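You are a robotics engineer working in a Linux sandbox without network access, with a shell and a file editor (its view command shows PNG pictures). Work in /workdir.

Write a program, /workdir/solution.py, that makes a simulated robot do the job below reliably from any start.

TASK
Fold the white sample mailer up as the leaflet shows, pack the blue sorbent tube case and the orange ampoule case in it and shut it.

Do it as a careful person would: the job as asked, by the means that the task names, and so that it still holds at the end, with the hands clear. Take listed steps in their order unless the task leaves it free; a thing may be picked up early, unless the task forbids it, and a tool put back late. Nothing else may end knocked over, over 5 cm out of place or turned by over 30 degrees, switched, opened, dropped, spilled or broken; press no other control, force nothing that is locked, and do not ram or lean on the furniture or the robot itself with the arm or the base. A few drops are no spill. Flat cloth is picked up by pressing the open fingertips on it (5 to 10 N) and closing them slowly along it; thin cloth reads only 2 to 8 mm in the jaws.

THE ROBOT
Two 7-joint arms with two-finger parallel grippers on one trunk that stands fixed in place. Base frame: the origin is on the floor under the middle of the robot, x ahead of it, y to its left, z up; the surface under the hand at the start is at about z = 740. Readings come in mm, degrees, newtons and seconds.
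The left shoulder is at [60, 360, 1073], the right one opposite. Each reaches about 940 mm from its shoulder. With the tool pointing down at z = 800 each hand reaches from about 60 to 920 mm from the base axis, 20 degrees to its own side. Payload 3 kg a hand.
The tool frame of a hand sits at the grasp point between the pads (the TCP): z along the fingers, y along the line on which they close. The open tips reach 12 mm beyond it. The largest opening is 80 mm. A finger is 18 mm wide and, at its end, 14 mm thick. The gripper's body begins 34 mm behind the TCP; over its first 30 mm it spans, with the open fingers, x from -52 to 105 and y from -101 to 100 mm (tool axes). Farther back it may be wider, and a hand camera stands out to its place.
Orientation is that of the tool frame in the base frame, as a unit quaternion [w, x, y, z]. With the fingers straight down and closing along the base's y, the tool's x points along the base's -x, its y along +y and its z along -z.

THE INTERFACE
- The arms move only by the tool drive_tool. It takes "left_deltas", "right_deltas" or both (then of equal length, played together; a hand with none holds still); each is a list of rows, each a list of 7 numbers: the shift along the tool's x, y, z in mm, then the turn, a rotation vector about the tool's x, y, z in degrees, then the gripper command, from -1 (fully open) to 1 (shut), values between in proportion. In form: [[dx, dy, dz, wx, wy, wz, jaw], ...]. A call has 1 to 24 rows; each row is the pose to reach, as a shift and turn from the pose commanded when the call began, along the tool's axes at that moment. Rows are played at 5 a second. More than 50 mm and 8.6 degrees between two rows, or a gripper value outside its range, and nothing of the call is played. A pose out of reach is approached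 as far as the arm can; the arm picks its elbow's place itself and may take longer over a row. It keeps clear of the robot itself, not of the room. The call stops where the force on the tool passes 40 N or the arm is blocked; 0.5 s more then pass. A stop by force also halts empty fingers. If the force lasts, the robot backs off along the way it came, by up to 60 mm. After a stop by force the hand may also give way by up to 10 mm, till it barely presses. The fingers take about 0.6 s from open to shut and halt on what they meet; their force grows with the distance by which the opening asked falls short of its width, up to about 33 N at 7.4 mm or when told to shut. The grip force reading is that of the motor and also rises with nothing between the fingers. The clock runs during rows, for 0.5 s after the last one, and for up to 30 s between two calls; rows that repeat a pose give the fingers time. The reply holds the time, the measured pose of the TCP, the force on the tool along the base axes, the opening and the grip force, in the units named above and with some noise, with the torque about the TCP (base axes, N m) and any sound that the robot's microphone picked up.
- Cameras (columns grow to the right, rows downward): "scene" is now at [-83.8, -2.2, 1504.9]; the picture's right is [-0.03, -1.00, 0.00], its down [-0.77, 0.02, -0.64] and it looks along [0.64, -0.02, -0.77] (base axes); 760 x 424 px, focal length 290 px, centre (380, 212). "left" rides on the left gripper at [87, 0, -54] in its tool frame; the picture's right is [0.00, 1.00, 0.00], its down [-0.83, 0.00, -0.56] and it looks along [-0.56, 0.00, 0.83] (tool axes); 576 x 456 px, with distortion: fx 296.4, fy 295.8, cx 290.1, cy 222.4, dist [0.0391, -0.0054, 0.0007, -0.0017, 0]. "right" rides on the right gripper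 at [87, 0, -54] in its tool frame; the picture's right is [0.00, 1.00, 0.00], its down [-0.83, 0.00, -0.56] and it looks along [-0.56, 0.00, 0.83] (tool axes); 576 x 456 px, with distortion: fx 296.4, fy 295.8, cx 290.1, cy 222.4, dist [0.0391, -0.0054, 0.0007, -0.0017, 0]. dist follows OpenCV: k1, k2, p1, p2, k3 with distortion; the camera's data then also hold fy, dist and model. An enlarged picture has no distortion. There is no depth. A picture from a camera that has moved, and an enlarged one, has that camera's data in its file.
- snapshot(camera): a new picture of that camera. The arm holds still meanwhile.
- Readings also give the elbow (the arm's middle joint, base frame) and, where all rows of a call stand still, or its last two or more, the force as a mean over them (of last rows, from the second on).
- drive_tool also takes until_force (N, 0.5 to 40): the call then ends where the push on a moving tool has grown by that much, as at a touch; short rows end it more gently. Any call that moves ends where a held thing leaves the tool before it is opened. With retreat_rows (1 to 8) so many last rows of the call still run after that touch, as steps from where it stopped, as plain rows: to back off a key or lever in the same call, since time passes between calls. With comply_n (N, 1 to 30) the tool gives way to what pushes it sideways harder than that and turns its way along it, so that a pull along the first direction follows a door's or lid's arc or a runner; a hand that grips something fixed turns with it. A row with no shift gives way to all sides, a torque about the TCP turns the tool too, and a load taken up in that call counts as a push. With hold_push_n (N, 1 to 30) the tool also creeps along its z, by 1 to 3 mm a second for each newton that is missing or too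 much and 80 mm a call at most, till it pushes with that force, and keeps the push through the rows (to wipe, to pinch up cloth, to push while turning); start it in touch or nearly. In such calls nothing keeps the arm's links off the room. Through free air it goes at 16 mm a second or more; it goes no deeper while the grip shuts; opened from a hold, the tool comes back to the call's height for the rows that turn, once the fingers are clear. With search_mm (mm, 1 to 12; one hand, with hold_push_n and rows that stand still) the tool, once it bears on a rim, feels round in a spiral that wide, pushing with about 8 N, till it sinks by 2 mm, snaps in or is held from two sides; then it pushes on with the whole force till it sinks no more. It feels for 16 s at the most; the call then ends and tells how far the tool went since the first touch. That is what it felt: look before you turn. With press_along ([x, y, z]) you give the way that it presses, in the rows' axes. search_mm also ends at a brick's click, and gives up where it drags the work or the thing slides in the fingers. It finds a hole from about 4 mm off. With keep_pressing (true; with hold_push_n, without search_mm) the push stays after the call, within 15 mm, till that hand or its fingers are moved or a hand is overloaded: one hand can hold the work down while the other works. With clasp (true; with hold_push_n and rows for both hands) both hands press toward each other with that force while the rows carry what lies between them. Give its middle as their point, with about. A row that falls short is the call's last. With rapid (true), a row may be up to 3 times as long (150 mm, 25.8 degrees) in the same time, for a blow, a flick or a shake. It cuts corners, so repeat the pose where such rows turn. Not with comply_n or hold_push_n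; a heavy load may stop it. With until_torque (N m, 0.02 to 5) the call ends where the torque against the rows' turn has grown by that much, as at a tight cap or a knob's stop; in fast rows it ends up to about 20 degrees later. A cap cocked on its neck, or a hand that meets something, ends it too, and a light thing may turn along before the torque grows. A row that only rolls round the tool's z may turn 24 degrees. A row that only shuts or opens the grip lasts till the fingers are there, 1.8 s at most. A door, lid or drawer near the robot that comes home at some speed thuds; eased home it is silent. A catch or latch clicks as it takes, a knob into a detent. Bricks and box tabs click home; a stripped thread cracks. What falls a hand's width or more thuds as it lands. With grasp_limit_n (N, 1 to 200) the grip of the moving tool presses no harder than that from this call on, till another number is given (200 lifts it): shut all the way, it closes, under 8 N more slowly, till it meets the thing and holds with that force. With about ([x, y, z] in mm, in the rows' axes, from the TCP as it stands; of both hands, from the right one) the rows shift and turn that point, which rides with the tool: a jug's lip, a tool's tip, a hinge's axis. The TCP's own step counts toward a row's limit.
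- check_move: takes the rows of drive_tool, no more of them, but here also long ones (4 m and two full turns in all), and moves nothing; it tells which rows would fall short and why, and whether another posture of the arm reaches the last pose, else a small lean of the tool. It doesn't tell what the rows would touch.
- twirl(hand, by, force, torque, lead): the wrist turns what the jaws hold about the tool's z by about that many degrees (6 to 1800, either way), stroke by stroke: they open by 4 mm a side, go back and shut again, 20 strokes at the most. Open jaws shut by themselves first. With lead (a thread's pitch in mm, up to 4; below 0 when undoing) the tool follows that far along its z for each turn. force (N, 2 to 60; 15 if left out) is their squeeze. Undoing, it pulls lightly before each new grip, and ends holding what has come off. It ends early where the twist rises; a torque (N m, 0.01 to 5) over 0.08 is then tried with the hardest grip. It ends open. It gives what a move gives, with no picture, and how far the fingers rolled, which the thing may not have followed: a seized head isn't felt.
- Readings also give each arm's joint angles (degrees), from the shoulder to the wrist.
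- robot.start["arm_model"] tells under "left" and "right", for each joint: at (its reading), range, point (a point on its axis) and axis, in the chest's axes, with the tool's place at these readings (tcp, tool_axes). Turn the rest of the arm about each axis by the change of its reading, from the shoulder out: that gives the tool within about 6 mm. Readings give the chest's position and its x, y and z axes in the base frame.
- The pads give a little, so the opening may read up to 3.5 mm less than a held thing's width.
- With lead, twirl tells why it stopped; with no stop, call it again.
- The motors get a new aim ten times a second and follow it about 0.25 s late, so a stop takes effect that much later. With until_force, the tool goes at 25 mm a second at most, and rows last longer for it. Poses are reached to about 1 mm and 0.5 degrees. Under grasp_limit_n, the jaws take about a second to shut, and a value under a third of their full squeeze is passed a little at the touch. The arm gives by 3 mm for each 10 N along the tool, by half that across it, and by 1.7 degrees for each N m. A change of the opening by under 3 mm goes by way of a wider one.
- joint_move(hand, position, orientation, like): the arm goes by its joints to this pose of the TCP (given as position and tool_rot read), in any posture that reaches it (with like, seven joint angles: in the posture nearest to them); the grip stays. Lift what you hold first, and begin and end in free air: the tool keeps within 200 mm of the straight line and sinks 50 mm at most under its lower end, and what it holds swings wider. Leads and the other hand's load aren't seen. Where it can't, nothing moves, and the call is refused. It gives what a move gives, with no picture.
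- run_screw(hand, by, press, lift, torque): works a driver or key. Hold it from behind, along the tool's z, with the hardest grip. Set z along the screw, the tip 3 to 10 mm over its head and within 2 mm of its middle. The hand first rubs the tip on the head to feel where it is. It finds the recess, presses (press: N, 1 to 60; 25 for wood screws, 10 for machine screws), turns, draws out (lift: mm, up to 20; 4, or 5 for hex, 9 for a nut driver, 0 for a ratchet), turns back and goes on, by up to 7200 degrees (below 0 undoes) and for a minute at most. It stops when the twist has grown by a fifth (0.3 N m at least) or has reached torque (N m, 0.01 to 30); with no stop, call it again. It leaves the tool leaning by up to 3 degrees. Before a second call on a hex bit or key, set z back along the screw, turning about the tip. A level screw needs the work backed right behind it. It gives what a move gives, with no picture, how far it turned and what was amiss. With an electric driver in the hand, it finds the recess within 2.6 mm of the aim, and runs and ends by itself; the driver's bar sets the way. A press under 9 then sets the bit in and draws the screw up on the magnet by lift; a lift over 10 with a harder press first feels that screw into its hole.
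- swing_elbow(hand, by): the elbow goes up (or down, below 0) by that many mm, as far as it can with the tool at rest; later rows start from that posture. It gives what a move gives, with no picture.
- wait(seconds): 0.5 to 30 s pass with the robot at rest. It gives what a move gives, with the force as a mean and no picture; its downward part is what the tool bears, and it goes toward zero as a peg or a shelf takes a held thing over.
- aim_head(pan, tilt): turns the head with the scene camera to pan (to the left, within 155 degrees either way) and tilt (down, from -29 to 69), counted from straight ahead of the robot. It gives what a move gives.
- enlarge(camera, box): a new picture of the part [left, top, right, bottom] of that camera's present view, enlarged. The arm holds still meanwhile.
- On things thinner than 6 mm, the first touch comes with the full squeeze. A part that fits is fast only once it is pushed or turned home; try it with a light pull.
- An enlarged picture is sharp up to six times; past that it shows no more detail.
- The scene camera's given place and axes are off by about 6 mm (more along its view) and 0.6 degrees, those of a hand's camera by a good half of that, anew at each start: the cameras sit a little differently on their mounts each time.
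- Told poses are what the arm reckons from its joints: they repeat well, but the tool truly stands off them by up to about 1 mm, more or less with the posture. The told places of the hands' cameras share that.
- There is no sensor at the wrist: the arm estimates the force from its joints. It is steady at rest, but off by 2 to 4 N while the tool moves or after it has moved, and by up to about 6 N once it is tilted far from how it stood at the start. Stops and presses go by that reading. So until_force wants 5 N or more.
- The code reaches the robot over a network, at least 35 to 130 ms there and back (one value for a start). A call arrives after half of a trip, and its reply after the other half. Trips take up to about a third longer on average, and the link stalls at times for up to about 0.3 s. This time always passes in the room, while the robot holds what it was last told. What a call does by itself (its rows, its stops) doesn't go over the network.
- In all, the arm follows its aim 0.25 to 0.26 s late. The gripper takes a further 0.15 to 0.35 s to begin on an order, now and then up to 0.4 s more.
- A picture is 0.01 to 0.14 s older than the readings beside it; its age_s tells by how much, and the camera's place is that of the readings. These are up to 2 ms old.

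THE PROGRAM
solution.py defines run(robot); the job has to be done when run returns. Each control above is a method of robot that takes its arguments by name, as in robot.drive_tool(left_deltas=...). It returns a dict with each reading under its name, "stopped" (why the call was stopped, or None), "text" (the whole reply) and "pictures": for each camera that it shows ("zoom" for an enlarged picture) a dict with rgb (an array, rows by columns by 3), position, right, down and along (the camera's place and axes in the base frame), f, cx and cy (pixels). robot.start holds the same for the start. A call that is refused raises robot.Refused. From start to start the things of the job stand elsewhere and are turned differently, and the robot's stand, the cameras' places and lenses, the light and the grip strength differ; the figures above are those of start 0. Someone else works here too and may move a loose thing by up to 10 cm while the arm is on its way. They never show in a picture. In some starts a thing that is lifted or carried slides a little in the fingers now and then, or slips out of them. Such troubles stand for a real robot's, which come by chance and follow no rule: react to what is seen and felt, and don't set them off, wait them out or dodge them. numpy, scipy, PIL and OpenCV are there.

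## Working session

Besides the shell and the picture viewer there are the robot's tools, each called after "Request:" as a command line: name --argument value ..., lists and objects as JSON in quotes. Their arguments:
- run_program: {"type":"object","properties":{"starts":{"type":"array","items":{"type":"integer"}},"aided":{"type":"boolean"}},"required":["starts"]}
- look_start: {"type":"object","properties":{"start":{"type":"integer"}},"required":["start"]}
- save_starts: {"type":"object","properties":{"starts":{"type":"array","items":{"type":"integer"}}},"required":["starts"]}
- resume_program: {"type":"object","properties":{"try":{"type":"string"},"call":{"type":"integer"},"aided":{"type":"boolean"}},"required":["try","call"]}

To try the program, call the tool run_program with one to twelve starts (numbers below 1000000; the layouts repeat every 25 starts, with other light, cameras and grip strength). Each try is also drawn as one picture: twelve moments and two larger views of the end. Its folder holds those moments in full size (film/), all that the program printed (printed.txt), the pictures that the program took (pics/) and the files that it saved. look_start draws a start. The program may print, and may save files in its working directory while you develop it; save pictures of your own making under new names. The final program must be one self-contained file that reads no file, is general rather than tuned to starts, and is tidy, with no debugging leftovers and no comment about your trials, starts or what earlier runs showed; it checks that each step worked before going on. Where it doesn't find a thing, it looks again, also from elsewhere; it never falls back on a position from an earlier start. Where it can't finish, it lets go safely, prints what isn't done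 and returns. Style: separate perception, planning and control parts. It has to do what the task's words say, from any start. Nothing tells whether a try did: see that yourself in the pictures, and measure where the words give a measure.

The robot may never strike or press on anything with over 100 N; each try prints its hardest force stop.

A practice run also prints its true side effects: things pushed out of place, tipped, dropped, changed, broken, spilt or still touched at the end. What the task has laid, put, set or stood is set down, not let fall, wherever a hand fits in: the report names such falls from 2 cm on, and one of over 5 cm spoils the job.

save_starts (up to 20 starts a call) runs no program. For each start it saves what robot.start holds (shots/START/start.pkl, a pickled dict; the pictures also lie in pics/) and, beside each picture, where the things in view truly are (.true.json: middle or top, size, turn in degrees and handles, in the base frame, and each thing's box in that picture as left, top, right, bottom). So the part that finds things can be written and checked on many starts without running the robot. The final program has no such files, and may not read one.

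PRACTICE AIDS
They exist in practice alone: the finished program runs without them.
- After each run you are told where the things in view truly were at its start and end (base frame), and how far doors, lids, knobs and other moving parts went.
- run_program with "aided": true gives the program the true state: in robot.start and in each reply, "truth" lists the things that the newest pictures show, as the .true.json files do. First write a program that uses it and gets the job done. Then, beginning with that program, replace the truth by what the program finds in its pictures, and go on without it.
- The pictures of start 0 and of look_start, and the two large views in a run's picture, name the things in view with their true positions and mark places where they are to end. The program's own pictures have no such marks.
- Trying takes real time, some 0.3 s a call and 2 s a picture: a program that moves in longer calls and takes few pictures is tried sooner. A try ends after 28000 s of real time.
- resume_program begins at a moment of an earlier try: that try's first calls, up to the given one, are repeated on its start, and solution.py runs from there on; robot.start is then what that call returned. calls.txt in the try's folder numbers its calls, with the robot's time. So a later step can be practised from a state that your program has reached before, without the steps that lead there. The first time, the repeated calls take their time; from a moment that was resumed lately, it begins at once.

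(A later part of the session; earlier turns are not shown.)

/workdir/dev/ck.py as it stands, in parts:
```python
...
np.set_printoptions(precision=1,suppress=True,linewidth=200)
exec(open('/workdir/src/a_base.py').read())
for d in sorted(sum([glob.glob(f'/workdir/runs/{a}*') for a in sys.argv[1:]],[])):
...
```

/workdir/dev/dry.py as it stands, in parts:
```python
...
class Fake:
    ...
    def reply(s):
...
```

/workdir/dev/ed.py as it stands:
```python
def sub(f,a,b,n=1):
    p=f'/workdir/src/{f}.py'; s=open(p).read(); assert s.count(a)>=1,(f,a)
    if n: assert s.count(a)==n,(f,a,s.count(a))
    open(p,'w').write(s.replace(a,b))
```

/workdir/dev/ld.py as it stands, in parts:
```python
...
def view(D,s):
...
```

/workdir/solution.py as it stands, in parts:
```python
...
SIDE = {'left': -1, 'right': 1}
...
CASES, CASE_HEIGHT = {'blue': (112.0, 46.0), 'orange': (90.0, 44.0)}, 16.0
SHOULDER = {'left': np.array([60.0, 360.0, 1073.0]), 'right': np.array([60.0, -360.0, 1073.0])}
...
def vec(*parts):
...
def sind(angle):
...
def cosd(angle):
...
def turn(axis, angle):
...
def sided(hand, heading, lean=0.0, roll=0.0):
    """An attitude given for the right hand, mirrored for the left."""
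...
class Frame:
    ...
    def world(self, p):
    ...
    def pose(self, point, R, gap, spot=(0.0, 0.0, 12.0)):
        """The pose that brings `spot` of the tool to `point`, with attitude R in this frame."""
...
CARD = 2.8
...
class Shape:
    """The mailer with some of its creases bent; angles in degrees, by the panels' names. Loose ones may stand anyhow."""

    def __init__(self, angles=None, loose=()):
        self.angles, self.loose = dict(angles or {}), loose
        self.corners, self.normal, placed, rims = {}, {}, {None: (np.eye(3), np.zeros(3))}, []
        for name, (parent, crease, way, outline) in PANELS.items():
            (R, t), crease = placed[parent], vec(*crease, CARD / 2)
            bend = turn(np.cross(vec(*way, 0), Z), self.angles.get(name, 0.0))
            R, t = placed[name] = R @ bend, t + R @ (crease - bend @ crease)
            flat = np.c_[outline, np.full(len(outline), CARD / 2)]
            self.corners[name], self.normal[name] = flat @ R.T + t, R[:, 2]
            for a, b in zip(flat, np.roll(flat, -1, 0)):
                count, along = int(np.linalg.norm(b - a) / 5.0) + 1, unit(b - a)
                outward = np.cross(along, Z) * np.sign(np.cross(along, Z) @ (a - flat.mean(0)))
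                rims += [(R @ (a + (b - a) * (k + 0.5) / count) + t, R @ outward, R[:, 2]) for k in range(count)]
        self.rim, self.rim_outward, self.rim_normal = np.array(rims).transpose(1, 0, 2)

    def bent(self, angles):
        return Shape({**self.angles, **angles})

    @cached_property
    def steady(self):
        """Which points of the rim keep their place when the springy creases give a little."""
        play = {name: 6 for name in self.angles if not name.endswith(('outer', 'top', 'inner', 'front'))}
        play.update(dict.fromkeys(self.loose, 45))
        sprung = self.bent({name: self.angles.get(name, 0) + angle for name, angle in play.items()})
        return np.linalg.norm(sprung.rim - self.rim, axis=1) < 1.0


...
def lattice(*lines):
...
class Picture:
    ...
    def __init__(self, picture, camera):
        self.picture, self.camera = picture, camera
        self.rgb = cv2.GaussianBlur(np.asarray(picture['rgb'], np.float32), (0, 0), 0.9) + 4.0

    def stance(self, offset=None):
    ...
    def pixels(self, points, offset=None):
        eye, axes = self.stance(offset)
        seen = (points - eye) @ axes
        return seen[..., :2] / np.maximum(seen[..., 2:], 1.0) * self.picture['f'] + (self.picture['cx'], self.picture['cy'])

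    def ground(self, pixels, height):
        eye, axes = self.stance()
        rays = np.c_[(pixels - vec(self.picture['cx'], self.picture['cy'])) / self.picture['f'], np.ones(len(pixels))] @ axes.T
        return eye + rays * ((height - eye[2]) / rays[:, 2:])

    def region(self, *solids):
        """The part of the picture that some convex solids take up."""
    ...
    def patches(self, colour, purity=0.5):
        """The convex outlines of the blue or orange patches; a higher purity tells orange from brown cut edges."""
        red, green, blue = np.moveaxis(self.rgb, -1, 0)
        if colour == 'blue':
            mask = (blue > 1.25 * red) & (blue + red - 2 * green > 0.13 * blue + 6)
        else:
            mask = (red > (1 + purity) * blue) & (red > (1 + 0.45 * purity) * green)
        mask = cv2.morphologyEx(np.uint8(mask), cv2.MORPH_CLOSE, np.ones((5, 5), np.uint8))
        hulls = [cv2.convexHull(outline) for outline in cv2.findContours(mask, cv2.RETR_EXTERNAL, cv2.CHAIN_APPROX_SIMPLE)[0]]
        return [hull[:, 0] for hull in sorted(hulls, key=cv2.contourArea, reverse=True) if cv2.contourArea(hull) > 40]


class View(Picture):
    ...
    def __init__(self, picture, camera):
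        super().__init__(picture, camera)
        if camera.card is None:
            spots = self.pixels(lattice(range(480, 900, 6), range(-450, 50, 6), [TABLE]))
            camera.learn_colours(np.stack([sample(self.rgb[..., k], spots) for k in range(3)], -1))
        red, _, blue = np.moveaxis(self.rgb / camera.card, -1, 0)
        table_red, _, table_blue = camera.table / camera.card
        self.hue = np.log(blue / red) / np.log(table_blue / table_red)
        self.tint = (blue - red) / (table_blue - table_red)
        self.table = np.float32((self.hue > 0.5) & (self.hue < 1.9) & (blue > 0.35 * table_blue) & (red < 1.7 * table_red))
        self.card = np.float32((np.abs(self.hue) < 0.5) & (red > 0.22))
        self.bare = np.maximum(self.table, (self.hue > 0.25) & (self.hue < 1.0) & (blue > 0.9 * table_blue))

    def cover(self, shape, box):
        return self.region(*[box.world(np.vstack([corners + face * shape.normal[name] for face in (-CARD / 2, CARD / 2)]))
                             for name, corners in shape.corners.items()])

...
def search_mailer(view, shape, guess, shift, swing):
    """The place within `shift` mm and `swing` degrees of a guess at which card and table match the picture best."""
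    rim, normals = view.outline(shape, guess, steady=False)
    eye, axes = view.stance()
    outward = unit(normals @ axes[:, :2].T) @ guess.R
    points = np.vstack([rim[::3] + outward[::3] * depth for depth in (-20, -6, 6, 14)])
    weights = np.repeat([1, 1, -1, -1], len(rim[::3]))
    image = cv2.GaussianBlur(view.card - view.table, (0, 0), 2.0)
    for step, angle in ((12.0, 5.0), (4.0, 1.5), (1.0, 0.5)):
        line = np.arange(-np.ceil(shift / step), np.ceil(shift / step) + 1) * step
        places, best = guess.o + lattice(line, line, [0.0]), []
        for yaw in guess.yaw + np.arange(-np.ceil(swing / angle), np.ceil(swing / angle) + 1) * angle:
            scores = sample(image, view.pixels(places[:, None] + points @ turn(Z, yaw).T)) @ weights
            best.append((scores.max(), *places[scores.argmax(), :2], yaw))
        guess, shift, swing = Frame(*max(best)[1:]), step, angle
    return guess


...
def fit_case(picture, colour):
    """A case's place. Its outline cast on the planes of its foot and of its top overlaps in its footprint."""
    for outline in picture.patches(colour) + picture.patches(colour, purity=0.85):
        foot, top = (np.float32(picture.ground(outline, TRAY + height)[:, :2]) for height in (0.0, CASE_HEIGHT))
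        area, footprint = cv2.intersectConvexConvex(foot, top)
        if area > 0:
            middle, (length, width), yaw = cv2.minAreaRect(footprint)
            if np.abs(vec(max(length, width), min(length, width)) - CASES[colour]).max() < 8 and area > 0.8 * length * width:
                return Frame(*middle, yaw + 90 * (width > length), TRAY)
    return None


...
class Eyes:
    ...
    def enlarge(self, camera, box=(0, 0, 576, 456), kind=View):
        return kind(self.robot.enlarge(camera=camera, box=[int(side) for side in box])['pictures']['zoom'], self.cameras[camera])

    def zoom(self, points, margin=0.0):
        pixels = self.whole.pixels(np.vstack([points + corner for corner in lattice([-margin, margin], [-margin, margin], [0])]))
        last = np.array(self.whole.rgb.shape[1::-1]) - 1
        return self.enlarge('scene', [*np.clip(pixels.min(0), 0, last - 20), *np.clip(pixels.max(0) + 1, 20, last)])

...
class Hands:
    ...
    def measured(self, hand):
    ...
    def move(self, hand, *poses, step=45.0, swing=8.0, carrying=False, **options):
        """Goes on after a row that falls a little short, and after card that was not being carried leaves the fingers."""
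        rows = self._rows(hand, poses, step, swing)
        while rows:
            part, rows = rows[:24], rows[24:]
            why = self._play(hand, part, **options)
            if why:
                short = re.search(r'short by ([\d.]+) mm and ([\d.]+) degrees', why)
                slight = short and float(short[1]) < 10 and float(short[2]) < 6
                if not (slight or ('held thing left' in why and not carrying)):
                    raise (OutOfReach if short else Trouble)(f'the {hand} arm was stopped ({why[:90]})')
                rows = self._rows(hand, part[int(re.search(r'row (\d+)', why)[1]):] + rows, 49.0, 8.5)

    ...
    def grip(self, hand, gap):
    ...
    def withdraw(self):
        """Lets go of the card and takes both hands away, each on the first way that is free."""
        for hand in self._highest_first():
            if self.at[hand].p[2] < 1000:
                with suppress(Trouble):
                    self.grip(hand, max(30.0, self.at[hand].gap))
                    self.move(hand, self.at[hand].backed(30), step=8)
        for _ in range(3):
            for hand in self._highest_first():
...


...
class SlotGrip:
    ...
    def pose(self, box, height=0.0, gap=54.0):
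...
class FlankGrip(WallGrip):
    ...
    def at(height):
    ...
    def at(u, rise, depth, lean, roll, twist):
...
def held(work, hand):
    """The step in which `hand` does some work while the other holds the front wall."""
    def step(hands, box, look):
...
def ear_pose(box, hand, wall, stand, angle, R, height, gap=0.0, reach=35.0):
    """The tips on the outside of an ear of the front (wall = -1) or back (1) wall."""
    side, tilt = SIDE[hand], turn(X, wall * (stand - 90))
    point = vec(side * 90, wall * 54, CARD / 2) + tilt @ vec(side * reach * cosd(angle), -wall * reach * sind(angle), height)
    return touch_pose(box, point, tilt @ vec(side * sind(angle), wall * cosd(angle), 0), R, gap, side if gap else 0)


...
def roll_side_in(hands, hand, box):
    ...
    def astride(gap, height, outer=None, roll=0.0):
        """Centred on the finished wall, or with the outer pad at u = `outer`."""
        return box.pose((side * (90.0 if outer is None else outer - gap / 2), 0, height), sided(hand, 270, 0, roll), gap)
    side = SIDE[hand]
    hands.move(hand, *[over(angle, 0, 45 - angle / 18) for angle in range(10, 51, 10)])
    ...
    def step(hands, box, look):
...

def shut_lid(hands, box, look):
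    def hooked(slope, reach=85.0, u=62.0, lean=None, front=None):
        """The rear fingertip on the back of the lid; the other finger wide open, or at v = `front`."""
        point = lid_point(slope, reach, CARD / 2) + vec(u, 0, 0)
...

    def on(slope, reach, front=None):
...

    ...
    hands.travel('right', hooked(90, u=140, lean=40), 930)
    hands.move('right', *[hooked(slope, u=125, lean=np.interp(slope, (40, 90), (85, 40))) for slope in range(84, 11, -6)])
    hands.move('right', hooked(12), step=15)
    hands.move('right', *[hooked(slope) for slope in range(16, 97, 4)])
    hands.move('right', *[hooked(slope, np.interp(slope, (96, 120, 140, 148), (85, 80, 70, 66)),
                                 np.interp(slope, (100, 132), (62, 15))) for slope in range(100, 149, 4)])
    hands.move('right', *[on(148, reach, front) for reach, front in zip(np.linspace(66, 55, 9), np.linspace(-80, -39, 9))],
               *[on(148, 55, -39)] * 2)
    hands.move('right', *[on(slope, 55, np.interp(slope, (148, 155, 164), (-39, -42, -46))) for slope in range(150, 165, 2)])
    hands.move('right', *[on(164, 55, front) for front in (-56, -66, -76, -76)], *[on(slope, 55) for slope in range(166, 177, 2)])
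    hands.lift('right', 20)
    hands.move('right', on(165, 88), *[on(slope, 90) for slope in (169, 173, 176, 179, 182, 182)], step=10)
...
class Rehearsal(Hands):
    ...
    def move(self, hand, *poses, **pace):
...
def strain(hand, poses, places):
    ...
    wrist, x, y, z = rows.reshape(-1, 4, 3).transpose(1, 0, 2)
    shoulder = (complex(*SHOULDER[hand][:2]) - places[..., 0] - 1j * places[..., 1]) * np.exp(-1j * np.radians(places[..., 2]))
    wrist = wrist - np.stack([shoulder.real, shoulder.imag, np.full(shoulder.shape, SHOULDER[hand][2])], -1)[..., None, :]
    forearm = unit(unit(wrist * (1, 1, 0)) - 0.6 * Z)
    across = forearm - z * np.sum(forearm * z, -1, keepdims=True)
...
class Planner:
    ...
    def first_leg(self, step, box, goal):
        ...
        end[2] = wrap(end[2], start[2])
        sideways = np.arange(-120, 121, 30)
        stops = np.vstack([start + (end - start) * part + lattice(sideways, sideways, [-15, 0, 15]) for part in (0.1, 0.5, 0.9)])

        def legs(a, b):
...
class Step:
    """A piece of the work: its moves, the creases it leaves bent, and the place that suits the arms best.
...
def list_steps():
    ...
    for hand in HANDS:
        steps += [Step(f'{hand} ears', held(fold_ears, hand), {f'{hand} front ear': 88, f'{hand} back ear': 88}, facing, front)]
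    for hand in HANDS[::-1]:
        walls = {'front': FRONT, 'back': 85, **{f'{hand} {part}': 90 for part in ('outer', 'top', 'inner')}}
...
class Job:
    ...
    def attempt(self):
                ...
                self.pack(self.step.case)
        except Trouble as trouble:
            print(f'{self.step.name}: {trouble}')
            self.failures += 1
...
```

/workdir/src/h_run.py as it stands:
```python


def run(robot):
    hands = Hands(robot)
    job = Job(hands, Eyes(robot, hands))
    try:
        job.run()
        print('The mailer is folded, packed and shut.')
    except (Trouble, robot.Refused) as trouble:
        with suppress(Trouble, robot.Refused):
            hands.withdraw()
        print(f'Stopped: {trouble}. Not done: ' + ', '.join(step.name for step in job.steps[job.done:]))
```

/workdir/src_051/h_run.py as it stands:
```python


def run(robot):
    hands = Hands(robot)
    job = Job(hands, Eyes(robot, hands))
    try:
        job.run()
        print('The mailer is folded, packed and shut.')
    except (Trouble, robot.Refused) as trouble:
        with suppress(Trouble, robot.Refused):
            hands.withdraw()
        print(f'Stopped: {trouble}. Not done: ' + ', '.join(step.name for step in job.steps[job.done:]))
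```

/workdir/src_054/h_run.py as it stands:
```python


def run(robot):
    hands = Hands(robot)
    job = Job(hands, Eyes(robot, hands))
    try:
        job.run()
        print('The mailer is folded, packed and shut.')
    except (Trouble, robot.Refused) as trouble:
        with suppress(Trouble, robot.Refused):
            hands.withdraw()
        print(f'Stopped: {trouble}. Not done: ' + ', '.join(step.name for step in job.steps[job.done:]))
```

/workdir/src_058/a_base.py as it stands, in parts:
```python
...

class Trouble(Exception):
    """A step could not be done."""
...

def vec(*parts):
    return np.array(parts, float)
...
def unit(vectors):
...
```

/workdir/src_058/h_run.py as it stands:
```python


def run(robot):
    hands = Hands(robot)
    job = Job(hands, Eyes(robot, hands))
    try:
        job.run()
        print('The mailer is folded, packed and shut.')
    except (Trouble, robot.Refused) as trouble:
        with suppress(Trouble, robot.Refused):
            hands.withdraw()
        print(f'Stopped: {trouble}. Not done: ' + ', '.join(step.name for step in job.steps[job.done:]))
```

Request:
resume_program --try "054_start61" --call 358 --aided true

```text
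start 61: the program ran to its end; ended at 837 s after 65 calls; force stops 0; side effects: none; picture: runs/061_start61/film.png
truly, at the start (base frame, mm): white sample mailer middle [608.0, -311.0, 741.0], turned -167.0 degrees; blue sorbent tube case middle [604.0, 18.0, 752.0], turned -43.0 degrees; white sample mailer inside top [609.0, -315.0, 743.0], turned -167.0 degrees; orange ampoule case middle [546.0, -43.0, 752.0], turned -43.0 degrees; white sample mailer right wall top middle [456.0, -347.0, 741.0], turned to -0.0 degrees (shut 90.0, open 0.0); white sample mailer right inner wall middle [425.0, -354.0, 741.0], turned to -0.0 degrees (shut 90.0, open 0.0); white sample mailer right outer wall middle [488.0, -339.0, 741.0], turned to -0.0 degrees (shut 90.0, open 0.0); white sample mailer right front ear middle [479.0, -257.0, 741.0], turned to -0.0 degrees (shut 90.0, open 0.0); white sample mailer right back ear middle [517.0, -417.0, 741.0], turned to 0.0 degrees (shut 90.0, open 0.0); grey post tray middle [575.0, -12.0, 744.0], turned -43.0 degrees; white sample mailer front wall middle [589.0, -230.0, 741.0], turned to 0.0 degrees (shut 90.0, open 0.0); white sample mailer right lid wing middle [546.0, -496.0, 741.0], turned to 0.0 degrees (shut 90.0, open 0.0); white sample mailer back wall middle [627.0, -392.0, 741.0], turned to -0.0 degrees (shut 90.0, open 0.0); white sample mailer lid middle [646.0, -472.0, 741.0], turned to -0.0 degrees (shut 90.0, open 0.0); white sample mailer left front ear middle [700.0, -205.0, 741.0], turned to -0.0 degrees (shut 90.0, open 0.0); white sample mailer left outer wall middle [728.0, -282.0, 741.0], turned to -0.0 degrees (shut 90.0, open 0.0)
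truly, at the end (base frame, mm): white sample mailer middle [481.0, -342.0, 741.0], turned -91.0 degrees; blue sorbent tube case middle [604.0, 18.0, 752.0], turned -43.0 degrees; white sample mailer inside top [485.0, -342.0, 743.0], turned -91.0 degrees; orange ampoule case middle [546.0, -43.0, 752.0], turned -43.0 degrees; white sample mailer tuck flap middle [534.0, -342.0, 931.0], turned to 0.7 degrees (shut 90.0, open 0.0); white sample mailer right lid wing middle [533.0, -446.0, 853.0], turned to -0.4 degrees (shut 90.0, open 0.0); white sample mailer right wall top middle [480.0, -432.0, 801.0], turned to 89.6 degrees (shut 90.0, open 0.0); white sample mailer lid middle [534.0, -342.0, 853.0], turned to -0.8 degrees (shut 90.0, open 0.0); white sample mailer right front ear middle [449.0, -432.0, 771.0], turned to 89.4 degrees (shut 90.0, open 0.0); white sample mailer right outer wall middle [480.0, -435.0, 771.0], turned to 89.5 degrees (shut 90.0, open 0.0); white sample mailer right inner wall middle [480.0, -428.0, 772.0], turned to 89.7 degrees (shut 90.0, open 0.0); white sample mailer front wall middle [426.0, -341.0, 771.0], turned to 87.8 degrees (shut 90.0, open 0.0); white sample mailer back wall middle [535.0, -342.0, 771.0], turned to 90.8 degrees (shut 90.0, open 0.0); white sample mailer left lid wing middle [536.0, -239.0, 853.0], turned to -0.3 degrees (shut 90.0, open 0.0); white sample mailer left wall top middle [482.0, -252.0, 801.0], turned to 88.4 degrees (shut 90.0, open 0.0); white sample mailer left inner wall middle [482.0, -255.0, 772.0], turned to 90.9 degrees (shut 90.0, open 0.0)
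truly, parts that move: white sample mailer right wall top turns from 90 (shut) to 0 (open) degrees: -0 at the start, -0.6 to 94.4 on the way, 89.6 at the end; white sample mailer right inner wall turns from 90 (shut) to 0 (open) degrees: -0 at the start, -0 to 107.5 on the way, 89.7 at the end; white sample mailer right outer wall turns from 90 (shut) to 0 (open) degrees: -0 at the start, -0.5 to 90.4 on the way, 89.5 at the end; white sample mailer right front ear turns from 90 (shut) to 0 (open) degrees: -0 at the start, -9.3 to 147.5 on the way, 89.4 at the end; white sample mailer right back ear turns from 90 (shut) to 0 (open) degrees: 0 at the start, -37.7 to 145.4 on the way, 89.5 at the end; white sample mailer front wall turns from 90 (shut) to 0 (open) degrees: 0 at the start, 0 to 140.9 on the way, 87.8 at the end; white sample mailer right lid wing turns from 90 (shut) to 0 (open) degrees: 0 at the start, -0.5 to 0.2 on the way, -0.4 at the end; white sample mailer back wall turns from 90 (shut) to 0 (open) degrees: -0 at the start, -0 to 150.4 on the way, 90.8 at the end
```

```bash
cd /workdir && cat runs/061_start61/notes.txt | cut -c1-170
```

```text
[2] match 16 [0.65, 0.29]
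[3] match 130 [0.68, 0.26]
[4] match 16 [0.65, 0.28]
[5] match 260 [0.69, 0.26]
[6] match 16 [0.65, 0.28]
[7] mailer moved [10.1  0.5  0.5] err [-0.  -0.1  0.1] agree [1.0, 0.0]
[9] case blue [602.4  16.8 137. ] err [-0.4 -2. ] 0.0
[10] case orange [544.9 -44.4 137. ] err [ 0.2 -1.8] -0.0
[10] shift right [ 504. -350.  -80.] [ 480. -340.  -90.]
[12] glance moved [0. 0. 0.] err [ 0.  -0.2 -0. ] agree [0, 0]
[22] match 16 [0.65, 0.28]
[23] match 130 [0.66, 0.26]
[24] match 16 [0.65, 0.28]
[25] match 260 [0.68, 0.24]
[26] match 16 [0.65, 0.28]
[27] mailer moved [ 0.4 -0.1 -0.3] err [-0.1 -0.1  0.3] agree [1.0, 0.0]
[30] glance moved [0. 0. 0.] err [-0.1 -0.1  0.3] agree [0, 0]
[34] glance moved [0. 0. 0.] err [-1.  -0.2  0.3] agree [0, 0]
[52] > heard: click, click
[64] mailer moved [ 1.2  1.  -0.2] err [-0.1 -0.2  0.1] agree [0.87, 0.01]
[65] change 1.00
[65] t=837 left side wall ok  F19 F=88 B=91 lt=88
```

```bash
cd /workdir && cat > /tmp/e4.py <<'E'
exec(open('/workdir/dev/ed.py').read())
sub('b_eyes',"""        return kind(self.robot.enlarge(camera=camera, box=[int(side) for side in box])['pictures']['zoom'], self.cameras[camera])
""","""        reply = self.robot.enlarge(camera=camera, box=[int(side) for side in box])
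        return kind(reply['pictures']['zoom'], self.cameras[camera])
""")
sub('b_eyes',"""        pixels = self.whole.pixels(np.vstack([points + corner for corner in lattice([-margin, margin], [-margin, margin], [0])]))
""","""        corners = lattice([-margin, margin], [-margin, margin], [0])
        pixels = self.whole.pixels(np.vstack([points + corner for corner in corners]))
""")
sub('b_model','''"""The mailer with some of its creases bent; angles in degrees, by the panels' names. Loose ones may stand anyhow."""''','''"""The mailer with some creases bent; angles in degrees, by the panels' names. Loose panels may stand anyhow."""''')
sub('b_see',"""        return seen[..., :2] / np.maximum(seen[..., 2:], 1.0) * self.picture['f'] + (self.picture['cx'], self.picture['cy'])
""","""        return seen[..., :2] / np.maximum(seen[..., 2:], 1.0) * self.picture['f'] + self.centre
""")
sub('b_see',"np.c_[(pixels - vec(self.picture['cx'], self.picture['cy'])) / self.picture['f']","np.c_[(pixels - self.centre) / self.picture['f']")
sub('b_see',"self.picture, self.camera = picture, camera\n","self.picture, self.camera, self.centre = picture, camera, vec(picture['cx'], picture['cy'])\n")
sub('b_see',"""        hulls = [cv2.convexHull(outline) for outline in cv2.findContours(mask, cv2.RETR_EXTERNAL, cv2.CHAIN_APPROX_SIMPLE)[0]]
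""","""        hulls = map(cv2.convexHull, cv2.findContours(mask, cv2.RETR_EXTERNAL, cv2.CHAIN_APPROX_SIMPLE)[0])
""")
sub('b_see',"""        self.table = np.float32((self.hue > 0.5) & (self.hue < 1.9) & (blue > 0.35 * table_blue) & (red < 1.7 * table_red))
""","""        lit = (blue > 0.35 * table_blue) & (red < 1.7 * table_red)
        self.table = np.float32((self.hue > 0.5) & (self.hue < 1.9) & lit)
""")
sub('b_see',"""        return self.region(*[box.world(np.vstack([corners + face * shape.normal[name] for face in (-CARD / 2, CARD / 2)]))
""","""        return self.region(*[box.world(np.vstack([corners + face * CARD / 2 * shape.normal[name] for face in (-1, 1)]))
""")
sub('b_see',"""            if np.abs(vec(max(length, width), min(length, width)) - CASES[colour]).max() < 8 and area > 0.8 * length * width:
""","""            misfit = np.abs(vec(max(length, width), min(length, width)) - CASES[colour]).max()
            if misfit < 8 and area > 0.8 * length * width:
""")
sub('c_hands','''"""Goes on after a row that falls a little short, and after card that was not being carried leaves the fingers."""''','''"""Goes on after a row that falls a little short, and after card that was not carried leaves the fingers."""''')
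sub('c_hands','''        """Lets go of the card and takes both hands away, each on the first way that is free."""''','''        """Lets go and takes both hands away, each on the first way that is free."""''')
sub('c_hands',"self.grip(hand, max(30.0, self.at[hand].gap))","self.grip(hand, max(30.0, self.at[hand].gap or self.measured(hand).gap + 8))")
sub('d_moves',"""    side, tilt = SIDE[hand], turn(X, wall * (stand - 90))
    point = vec(side * 90, wall * 54, CARD / 2) + tilt @ vec(side * reach * cosd(angle), -wall * reach * sind(angle), height)
""","""    side, tilt = SIDE[hand], turn(X, wall * (stand - 90))
    on_ear = vec(side * reach * cosd(angle), -wall * reach * sind(angle), height)
    point = vec(side * 90, wall * 54, CARD / 2) + tilt @ on_ear
""")
sub('d_moves',"""        return box.pose((side * (90.0 if outer is None else outer - gap / 2), 0, height), sided(hand, 270, 0, roll), gap)
""","""        u = 90.0 if outer is None else outer - gap / 2
        return box.pose((side * u, 0, height), sided(hand, 270, 0, roll), gap)
""")
sub('d_moves',"""    hands.move('right', *[hooked(slope, u=125, lean=np.interp(slope, (40, 90), (85, 40))) for slope in range(84, 11, -6)])
""","""    hands.move('right', *[hooked(slope, u=125, lean=np.interp(slope, (40, 90), (85, 40)))
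                          for slope in range(84, 11, -6)])
""")
sub('d_moves',"""    hands.move('right', *[on(148, reach, front) for reach, front in zip(np.linspace(66, 55, 9), np.linspace(-80, -39, 9))],
               *[on(148, 55, -39)] * 2)
    hands.move('right', *[on(slope, 55, np.interp(slope, (148, 155, 164), (-39, -42, -46))) for slope in range(150, 165, 2)])
    hands.move('right', *[on(164, 55, front) for front in (-56, -66, -76, -76)], *[on(slope, 55) for slope in range(166, 177, 2)])
""","""    hands.move('right', *[on(148, reach, front) for reach, front in np.linspace((66, -80), (55, -39), 9)],
               *[on(148, 55, -39)] * 2)
    hands.move('right', *[on(slope, 55, np.interp(slope, (148, 155, 164), (-39, -42, -46)))
                          for slope in range(150, 165, 2)])
    hands.move('right', *[on(164, 55, front) for front in (-56, -66, -76, -76)],
               *[on(slope, 55) for slope in range(166, 177, 2)])
""")
sub('d_moves',"""def shut_lid(hands, box, look):
""","""def shut_lid(hands, box, look):
    \"\"\"One finger swings the lid over; the other steers the tuck flap in behind the front wall.\"\"\"
""")
sub('e_plan',"""    shoulder = (complex(*SHOULDER[hand][:2]) - places[..., 0] - 1j * places[..., 1]) * np.exp(-1j * np.radians(places[..., 2]))
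    wrist = wrist - np.stack([shoulder.real, shoulder.imag, np.full(shoulder.shape, SHOULDER[hand][2])], -1)[..., None, :]
""","""    shoulder = complex(*SHOULDER[hand][:2]) - places[..., 0] - 1j * places[..., 1]
    shoulder = shoulder[..., None, None] * np.exp(-1j * np.radians(places[..., 2, None, None]))
    wrist = wrist - (shoulder.real * X + shoulder.imag * Y + SHOULDER[hand][2] * Z)
""")
sub('e_plan',"""        sideways = np.arange(-120, 121, 30)
        stops = np.vstack([start + (end - start) * part + lattice(sideways, sideways, [-15, 0, 15]) for part in (0.1, 0.5, 0.9)])
""","""        aside = lattice(range(-120, 121, 30), range(-120, 121, 30), [-15, 0, 15])
        stops = np.vstack([start + (end - start) * part + aside for part in (0.1, 0.5, 0.9)])
""")
sub('f_steps',"""        steps += [Step(f'{hand} ears', held(fold_ears, hand), {f'{hand} front ear': 88, f'{hand} back ear': 88}, facing, front)]
""","""        ears = {f'{hand} front ear': 88, f'{hand} back ear': 88}
        steps += [Step(f'{hand} ears', held(fold_ears, hand), ears, facing, front)]
""")
sub('g_job',"        except Trouble as trouble:\n            print(f'{self.step.name}","        except (Trouble, self.hands.robot.Refused) as trouble:\n            print(f'{self.step.name}")
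E
python3 dev/pl.py 5 11 20 > /tmp/p0; python3 /tmp/e4.py; python3 dev/pl.py 5 11 20 > /tmp/p1; diff /tmp/p0 /tmp/p1; ./mk.sh h_run.py ""; awk 'length>120{print FILENAME":"FNR": "length}' src/[a-h]*.py; python3 - <<'E'
import ast,re,collections
s=open('/workdir/solution.py').read(); t=ast.parse(s)
names=[n.name for n in ast.walk(t) if isinstance(n,(ast.FunctionDef,ast.ClassDef))]+[x.id for n in t.body if isinstance(n,ast.Assign) for tg in n.targets for x in ast.walk(tg) if isinstance(x,ast.Name)]
for n in set(names):
    if len(re.findall(r'\b'+n+r'\b',s))<2: print('unused',n)
for n in ast.walk(t):
    if isinstance(n,ast.FunctionDef):
        used={x.id for x in ast.walk(n) if isinstance(x,ast.Name) and isinstance(x.ctx,ast.Load)}
        for x in ast.walk(n):
            if isinstance(x,ast.Name) and isinstance(x.ctx,ast.Store) and x.id not in used and x.id!='_': print('unused local',n.name,x.id)
attrs=collections.Counter(re.findall(r'\.(\w+)',s))
for a in set(re.findall(r'self\.(\w+)',s)):
    if attrs[a]<2 and a not in names: print('attr',a)
print(len(s.splitlines()))
E
```

```text
1c1
< 0.25339341163635254
---
> 0.2589609622955322
5c5
< 2.878016710281372
---
> 2.9303786754608154
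unused local search_mailer eye
attr thickness
1556
```

```bash
cd /workdir && cat > /tmp/e5.py <<'E'
exec(open('/workdir/dev/ed.py').read())
sub('b_see',"""    eye, axes = view.stance()
    outward = unit(normals @ axes[:, :2].T) @ guess.R
""","""    outward = unit(normals @ view.stance()[1][:, :2].T) @ guess.R
""")
s=open('/workdir/src/a_base.py').read()
if not s.startswith('"""'):
    s='''"""Folds the white sample mailer, packs the two cases in it and shuts it.

Parts: geometry and a model of the mailer; perception (pictures to places); control (the arms and their moves);
planning (where on the table each step is done); and the job, which checks every step and repeats it if need be.
Lengths are in mm, angles in degrees.
"""
'''+s
s=s.replace('''class Trouble(Exception):''','''class Trouble(Exception):''').replace('''def vec(*parts):''','''# ---------------------------------------------------------------- geometry

def vec(*parts):''')
open('/workdir/src/a_base.py','w').write(s)
E
python3 /tmp/e5.py; ./mk.sh; rm -rf src_062; cp -r src src_062; head -45 solution.py
```

```text
"""Folds the white sample mailer, packs the two cases in it and shuts it.

Parts: geometry and a model of the mailer; perception (pictures to places); control (the arms and their moves);
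planning (where on the table each step is done); and the job, which checks every step and repeats it if need be.
Lengths are in mm, angles in degrees.
"""
import re
from contextlib import suppress
from functools import cached_property
from itertools import permutations

import numpy as np
import cv2
from scipy import ndimage
from scipy.optimize import least_squares
from scipy.spatial.transform import Rotation

HANDS = ('left', 'right')
SIDE = {'left': -1, 'right': 1}
X, Y, Z = np.eye(3)
DOWN = np.diag([-1.0, 1.0, -1.0])
TABLE, TRAY = 740.0, 744.0
CASES, CASE_HEIGHT = {'blue': (112.0, 46.0), 'orange': (90.0, 44.0)}, 16.0
SHOULDER = {'left': np.array([60.0, 360.0, 1073.0]), 'right': np.array([60.0, -360.0, 1073.0])}
HAND_LENGTH = 207.0
TIP = 8.9


class Trouble(Exception):
    """A step could not be done."""


class OutOfReach(Trouble):
    """An arm could not follow its way."""


# ---------------------------------------------------------------- geometry

def vec(*parts):
    return np.array(parts, float)


def sind(angle):
    return np.sin(np.radians(angle))
```

Request:
run_program --starts '[107,102,110,100,101,104,105,106,108,109,112,114]' --aided true

```text
start 107: the program ran to its end; ended at 930 s after 454 calls; force stops 0; side effects: post tray was pushed out of place; picture: runs/062_start107/film.png
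truly, at the start (base frame, mm): white sample mailer middle [647.0, -219.0, 741.0], turned -127.0 degrees; blue sorbent tube case middle [854.0, 98.0, 752.0], turned -101.0 degrees; white sample mailer inside top [651.0, -222.0, 743.0], turned -127.0 degrees; orange ampoule case middle [771.0, 114.0, 752.0], turned -101.0 degrees; grey post tray middle [812.0, 106.0, 744.0], turned -101.0 degrees; white sample mailer right front ear middle [513.0, -260.0, 741.0], turned to -0.0 degrees (shut 90.0, open 0.0); white sample mailer right outer wall middle [573.0, -317.0, 741.0], turned to -0.0 degrees (shut 90.0, open 0.0); white sample mailer right wall top middle [553.0, -344.0, 741.0], turned to 0.0 degrees (shut 90.0, open 0.0); white sample mailer front wall middle [581.0, -169.0, 741.0], turned to 0.0 degrees (shut 90.0, open 0.0); white sample mailer right inner wall middle [534.0, -369.0, 741.0], turned to 0.0 degrees (shut 90.0, open 0.0); white sample mailer left front ear middle [651.0, -79.0, 741.0], turned to -0.0 degrees (shut 90.0, open 0.0); white sample mailer left inner wall middle [761.0, -69.0, 741.0], turned to 0.0 degrees (shut 90.0, open 0.0); white sample mailer right back ear middle [644.0, -360.0, 741.0], turned to 0.0 degrees (shut 90.0, open 0.0); white sample mailer left wall top middle [742.0, -95.0, 741.0], turned to 0.0 degrees (shut 90.0, open 0.0); white sample mailer back wall middle [714.0, -270.0, 741.0], turned to -0.0 degrees (shut 90.0, open 0.0); white sample mailer left outer wall middle [722.0, -121.0, 741.0], turned to -0.0 degrees (shut 90.0, open 0.0)
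truly, at the end (base frame, mm): white sample mailer middle [600.0, -101.0, 741.0], turned -100.0 degrees; blue sorbent tube case middle [605.0, -102.0, 751.0], turned -100.0 degrees; white sample mailer inside top [604.0, -102.0, 743.0], turned -100.0 degrees; orange ampoule case middle [602.0, -102.0, 767.0], turned -100.0 degrees; white sample mailer right wall top middle [585.0, -190.0, 801.0], turned to 87.5 degrees (shut 90.0, open 0.0); white sample mailer right front ear middle [554.0, -185.0, 771.0], turned to 89.4 degrees (shut 90.0, open 0.0); white sample mailer right outer wall middle [584.0, -194.0, 771.0], turned to 89.5 degrees (shut 90.0, open 0.0); white sample mailer right inner wall middle [585.0, -187.0, 772.0], turned to 91.8 degrees (shut 90.0, open 0.0); white sample mailer right lid wing middle [591.0, -180.0, 777.0], turned to 97.6 degrees (shut 90.0, open 0.0)
truly, parts that move: white sample mailer right front ear turns from 90 (shut) to 0 (open) degrees: -0 at the start, -9.4 to 151.6 on the way, 89.4 at the end; white sample mailer right outer wall turns from 90 (shut) to 0 (open) degrees: -0 at the start, -0.2 to 90.5 on the way, 89.5 at the end; white sample mailer right wall top turns from 90 (shut) to 0 (open) degrees: 0 at the start, -0.4 to 89 on the way, 87.5 at the end; white sample mailer front wall turns from 90 (shut) to 0 (open) degrees: 0 at the start, 0 to 141 on the way, 87.6 at the end; white sample mailer right inner wall turns from 90 (shut) to 0 (open) degrees: 0 at the start, 0 to 110.2 on the way, 91.8 at the end; white sample mailer left front ear turns from 90 (shut) to 0 (open) degrees: -0 at the start, -9.4 to 146.5 on the way, 89.4 at the end; white sample mailer left inner wall turns from 90 (shut) to 0 (open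) degrees: 0 at the start, 0 to 105.2 on the way, 91.8 at the end; white sample mailer right back ear turns from 90 (shut) to 0 (open) degrees: 0 at the start, -34.7 to 144.5 on the way, 89.4 at the end
[454] t=930 lid ok  F14 rt=88
real 1123

start 102: the program ran to its end; ended at 970 s after 481 calls; force stops 0; side effects: none; picture: runs/062_start102/film.png
truly, at the start (base frame, mm): white sample mailer middle [743.0, -148.0, 741.0], turned 135.0 degrees; blue sorbent tube case middle [854.0, 158.0, 752.0], turned -109.0 degrees; white sample mailer inside top [740.0, -151.0, 743.0], turned 135.0 degrees; orange ampoule case middle [774.0, 186.0, 752.0], turned -109.0 degrees; white sample mailer right lid wing middle [553.0, -193.0, 741.0], turned to 0.0 degrees (shut 90.0, open 0.0); white sample mailer tuck flap middle [572.0, -321.0, 741.0], turned to -0.0 degrees (shut 90.0, open 0.0); white sample mailer right back ear middle [605.0, -126.0, 741.0], turned to 0.0 degrees (shut 90.0, open 0.0); white sample mailer lid middle [627.0, -265.0, 741.0], turned to -0.0 degrees (shut 90.0, open 0.0); white sample mailer back wall middle [684.0, -207.0, 741.0], turned to -0.0 degrees (shut 90.0, open 0.0); white sample mailer right wall top middle [632.0, -38.0, 741.0], turned to 0.0 degrees (shut 90.0, open 0.0); white sample mailer right outer wall middle [656.0, -61.0, 741.0], turned to -0.0 degrees (shut 90.0, open 0.0); white sample mailer right inner wall middle [609.0, -16.0, 741.0], turned to 0.0 degrees (shut 90.0, open 0.0); white sample mailer left lid wing middle [700.0, -339.0, 741.0], turned to 0.0 degrees (shut 90.0, open 0.0); white sample mailer left back ear middle [766.0, -286.0, 741.0], turned to 0.0 degrees (shut 90.0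, open 0.0); white sample mailer right front ear middle [720.0, -9.0, 741.0], turned to -0.0 degrees (shut 90.0, open 0.0); white sample mailer front wall middle [802.0, -89.0, 741.0], turned to 0.0 degrees (shut 90.0, open 0.0)
truly, at the end (base frame, mm): white sample mailer middle [611.0, -187.0, 741.0], turned -91.0 degrees; blue sorbent tube case middle [616.0, -184.0, 751.0], turned -92.0 degrees; white sample mailer inside top [615.0, -187.0, 743.0], turned -91.0 degrees; orange ampoule case middle [613.0, -185.0, 767.0], turned -91.0 degrees; white sample mailer right wall top middle [609.0, -277.0, 801.0], turned to 87.6 degrees (shut 90.0, open 0.0); white sample mailer right front ear middle [578.0, -276.0, 771.0], turned to 89.4 degrees (shut 90.0, open 0.0); white sample mailer right outer wall middle [609.0, -280.0, 771.0], turned to 89.5 degrees (shut 90.0, open 0.0); white sample mailer right inner wall middle [609.0, -273.0, 772.0], turned to 91.7 degrees (shut 90.0, open 0.0); white sample mailer right lid wing middle [614.0, -266.0, 777.0], turned to 96.6 degrees (shut 90.0, open 0.0); white sample mailer right back ear middle [641.0, -277.0, 771.0], turned to 89.4 degrees (shut 90.0, open 0.0); white sample mailer front wall middle [555.0, -186.0, 771.0], turned to 87.6 degrees (shut 90.0, open 0.0); white sample mailer tuck flap middle [561.0, -186.0, 771.0], turned to 84.3 degrees (shut 90.0, open 0.0); white sample mailer lid middle [615.0, -187.0, 799.0], turned to 94.7 degrees (shut 90.0, open 0.0)
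truly, parts that move: white sample mailer right lid wing turns from 90 (shut) to 0 (open) degrees: 0 at the start, -0.5 to 172 on the way, 96.6 at the end; white sample mailer tuck flap turns from 90 (shut) to 0 (open) degrees: -0 at the start, -0 to 108.5 on the way, 84.3 at the end; white sample mailer right back ear turns from 90 (shut) to 0 (open) degrees: 0 at the start, -30.1 to 143 on the way, 89.4 at the end; white sample mailer lid turns from 90 (shut) to 0 (open) degrees: -0 at the start, -105.1 to 94.8 on the way, 94.7 at the end; white sample mailer back wall turns from 90 (shut) to 0 (open) degrees: -0 at the start, -0 to 148.7 on the way, 86.3 at the end; white sample mailer right wall top turns from 90 (shut) to 0 (open) degrees: 0 at the start, -0.5 to 88.4 on the way, 87.6 at the end; white sample mailer right outer wall turns from 90 (shut) to 0 (open) degrees: -0 at the start, -0 to 90.5 on the way, 89.5 at the end; white sample mailer right inner wall turns from 90 (shut) to 0 (open) degrees: 0 at the start, 0 to 111.3 on the way, 91.7 at the end
blue case: the left arm was stopped (stopped in row 8 (left hand): the held thing left the tool; the commanded pose is now the )
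[481] t=970 lid ok  F15 L=95 T=84 rw=97 rt=88
real 1155

start 110: the program ran to its end; ended at 842 s after 400 calls; force stops 0; side effects: none; picture: runs/062_start110/film.png
truly, at the start (base frame, mm): white sample mailer middle [653.0, -156.0, 741.0], turned 167.0 degrees; blue sorbent tube case middle [716.0, 184.0, 752.0], turned 71.0 degrees; white sample mailer inside top [653.0, -160.0, 743.0], turned 167.0 degrees; orange ampoule case middle [796.0, 157.0, 752.0], turned 71.0 degrees; white sample mailer right back ear middle [524.0, -211.0, 741.0], turned to 0.0 degrees (shut 90.0, open 0.0); white sample mailer right lid wing middle [516.0, -295.0, 741.0], turned to 0.0 degrees (shut 90.0, open 0.0); white sample mailer right wall top middle [502.0, -122.0, 741.0], turned to 0.0 degrees (shut 90.0, open 0.0); white sample mailer right outer wall middle [534.0, -129.0, 741.0], turned to -0.0 degrees (shut 90.0, open 0.0); white sample mailer right inner wall middle [470.0, -115.0, 741.0], turned to 0.0 degrees (shut 90.0, open 0.0); white sample mailer back wall middle [635.0, -238.0, 741.0], turned to -0.0 degrees (shut 90.0, open 0.0); white sample mailer lid middle [617.0, -318.0, 741.0], turned to -0.0 degrees (shut 90.0, open 0.0); white sample mailer right front ear middle [561.0, -51.0, 741.0], turned to -0.0 degrees (shut 90.0, open 0.0); white sample mailer tuck flap middle [599.0, -394.0, 741.0], turned to -0.0 degrees (shut 90.0, open 0.0); white sample mailer front wall middle [672.0, -75.0, 741.0], turned to 0.0 degrees (shut 90.0, open 0.0); white sample mailer left lid wing middle [718.0, -341.0, 741.0], turned to 0.0 degrees (shut 90.0, open 0.0); white sample mailer left back ear middle [746.0, -262.0, 741.0], turned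 to 0.0 degrees (shut 90.0, open 0.0)
truly, at the end (base frame, mm): white sample mailer middle [606.0, -178.0, 741.0], turned -88.0 degrees; blue sorbent tube case middle [611.0, -180.0, 751.0], turned 93.0 degrees; white sample mailer inside top [610.0, -178.0, 743.0], turned -88.0 degrees; orange ampoule case middle [611.0, -179.0, 767.0], turned 94.0 degrees; white sample mailer right wall top middle [610.0, -269.0, 801.0], turned to 85.3 degrees (shut 90.0, open 0.0); white sample mailer right front ear middle [579.0, -270.0, 771.0], turned to 89.4 degrees (shut 90.0, open 0.0); white sample mailer right outer wall middle [610.0, -272.0, 771.0], turned to 89.5 degrees (shut 90.0, open 0.0); white sample mailer right inner wall middle [610.0, -265.0, 772.0], turned to 94.0 degrees (shut 90.0, open 0.0); white sample mailer right lid wing middle [614.0, -257.0, 777.0], turned to 98.0 degrees (shut 90.0, open 0.0); white sample mailer right back ear middle [641.0, -267.0, 770.0], turned to 89.5 degrees (shut 90.0, open 0.0); white sample mailer front wall middle [551.0, -181.0, 771.0], turned to 87.7 degrees (shut 90.0, open 0.0); white sample mailer tuck flap middle [557.0, -181.0, 770.0], turned to 85.0 degrees (shut 90.0, open 0.0); white sample mailer lid middle [610.0, -178.0, 798.0], turned to 94.2 degrees (shut 90.0, open 0.0)
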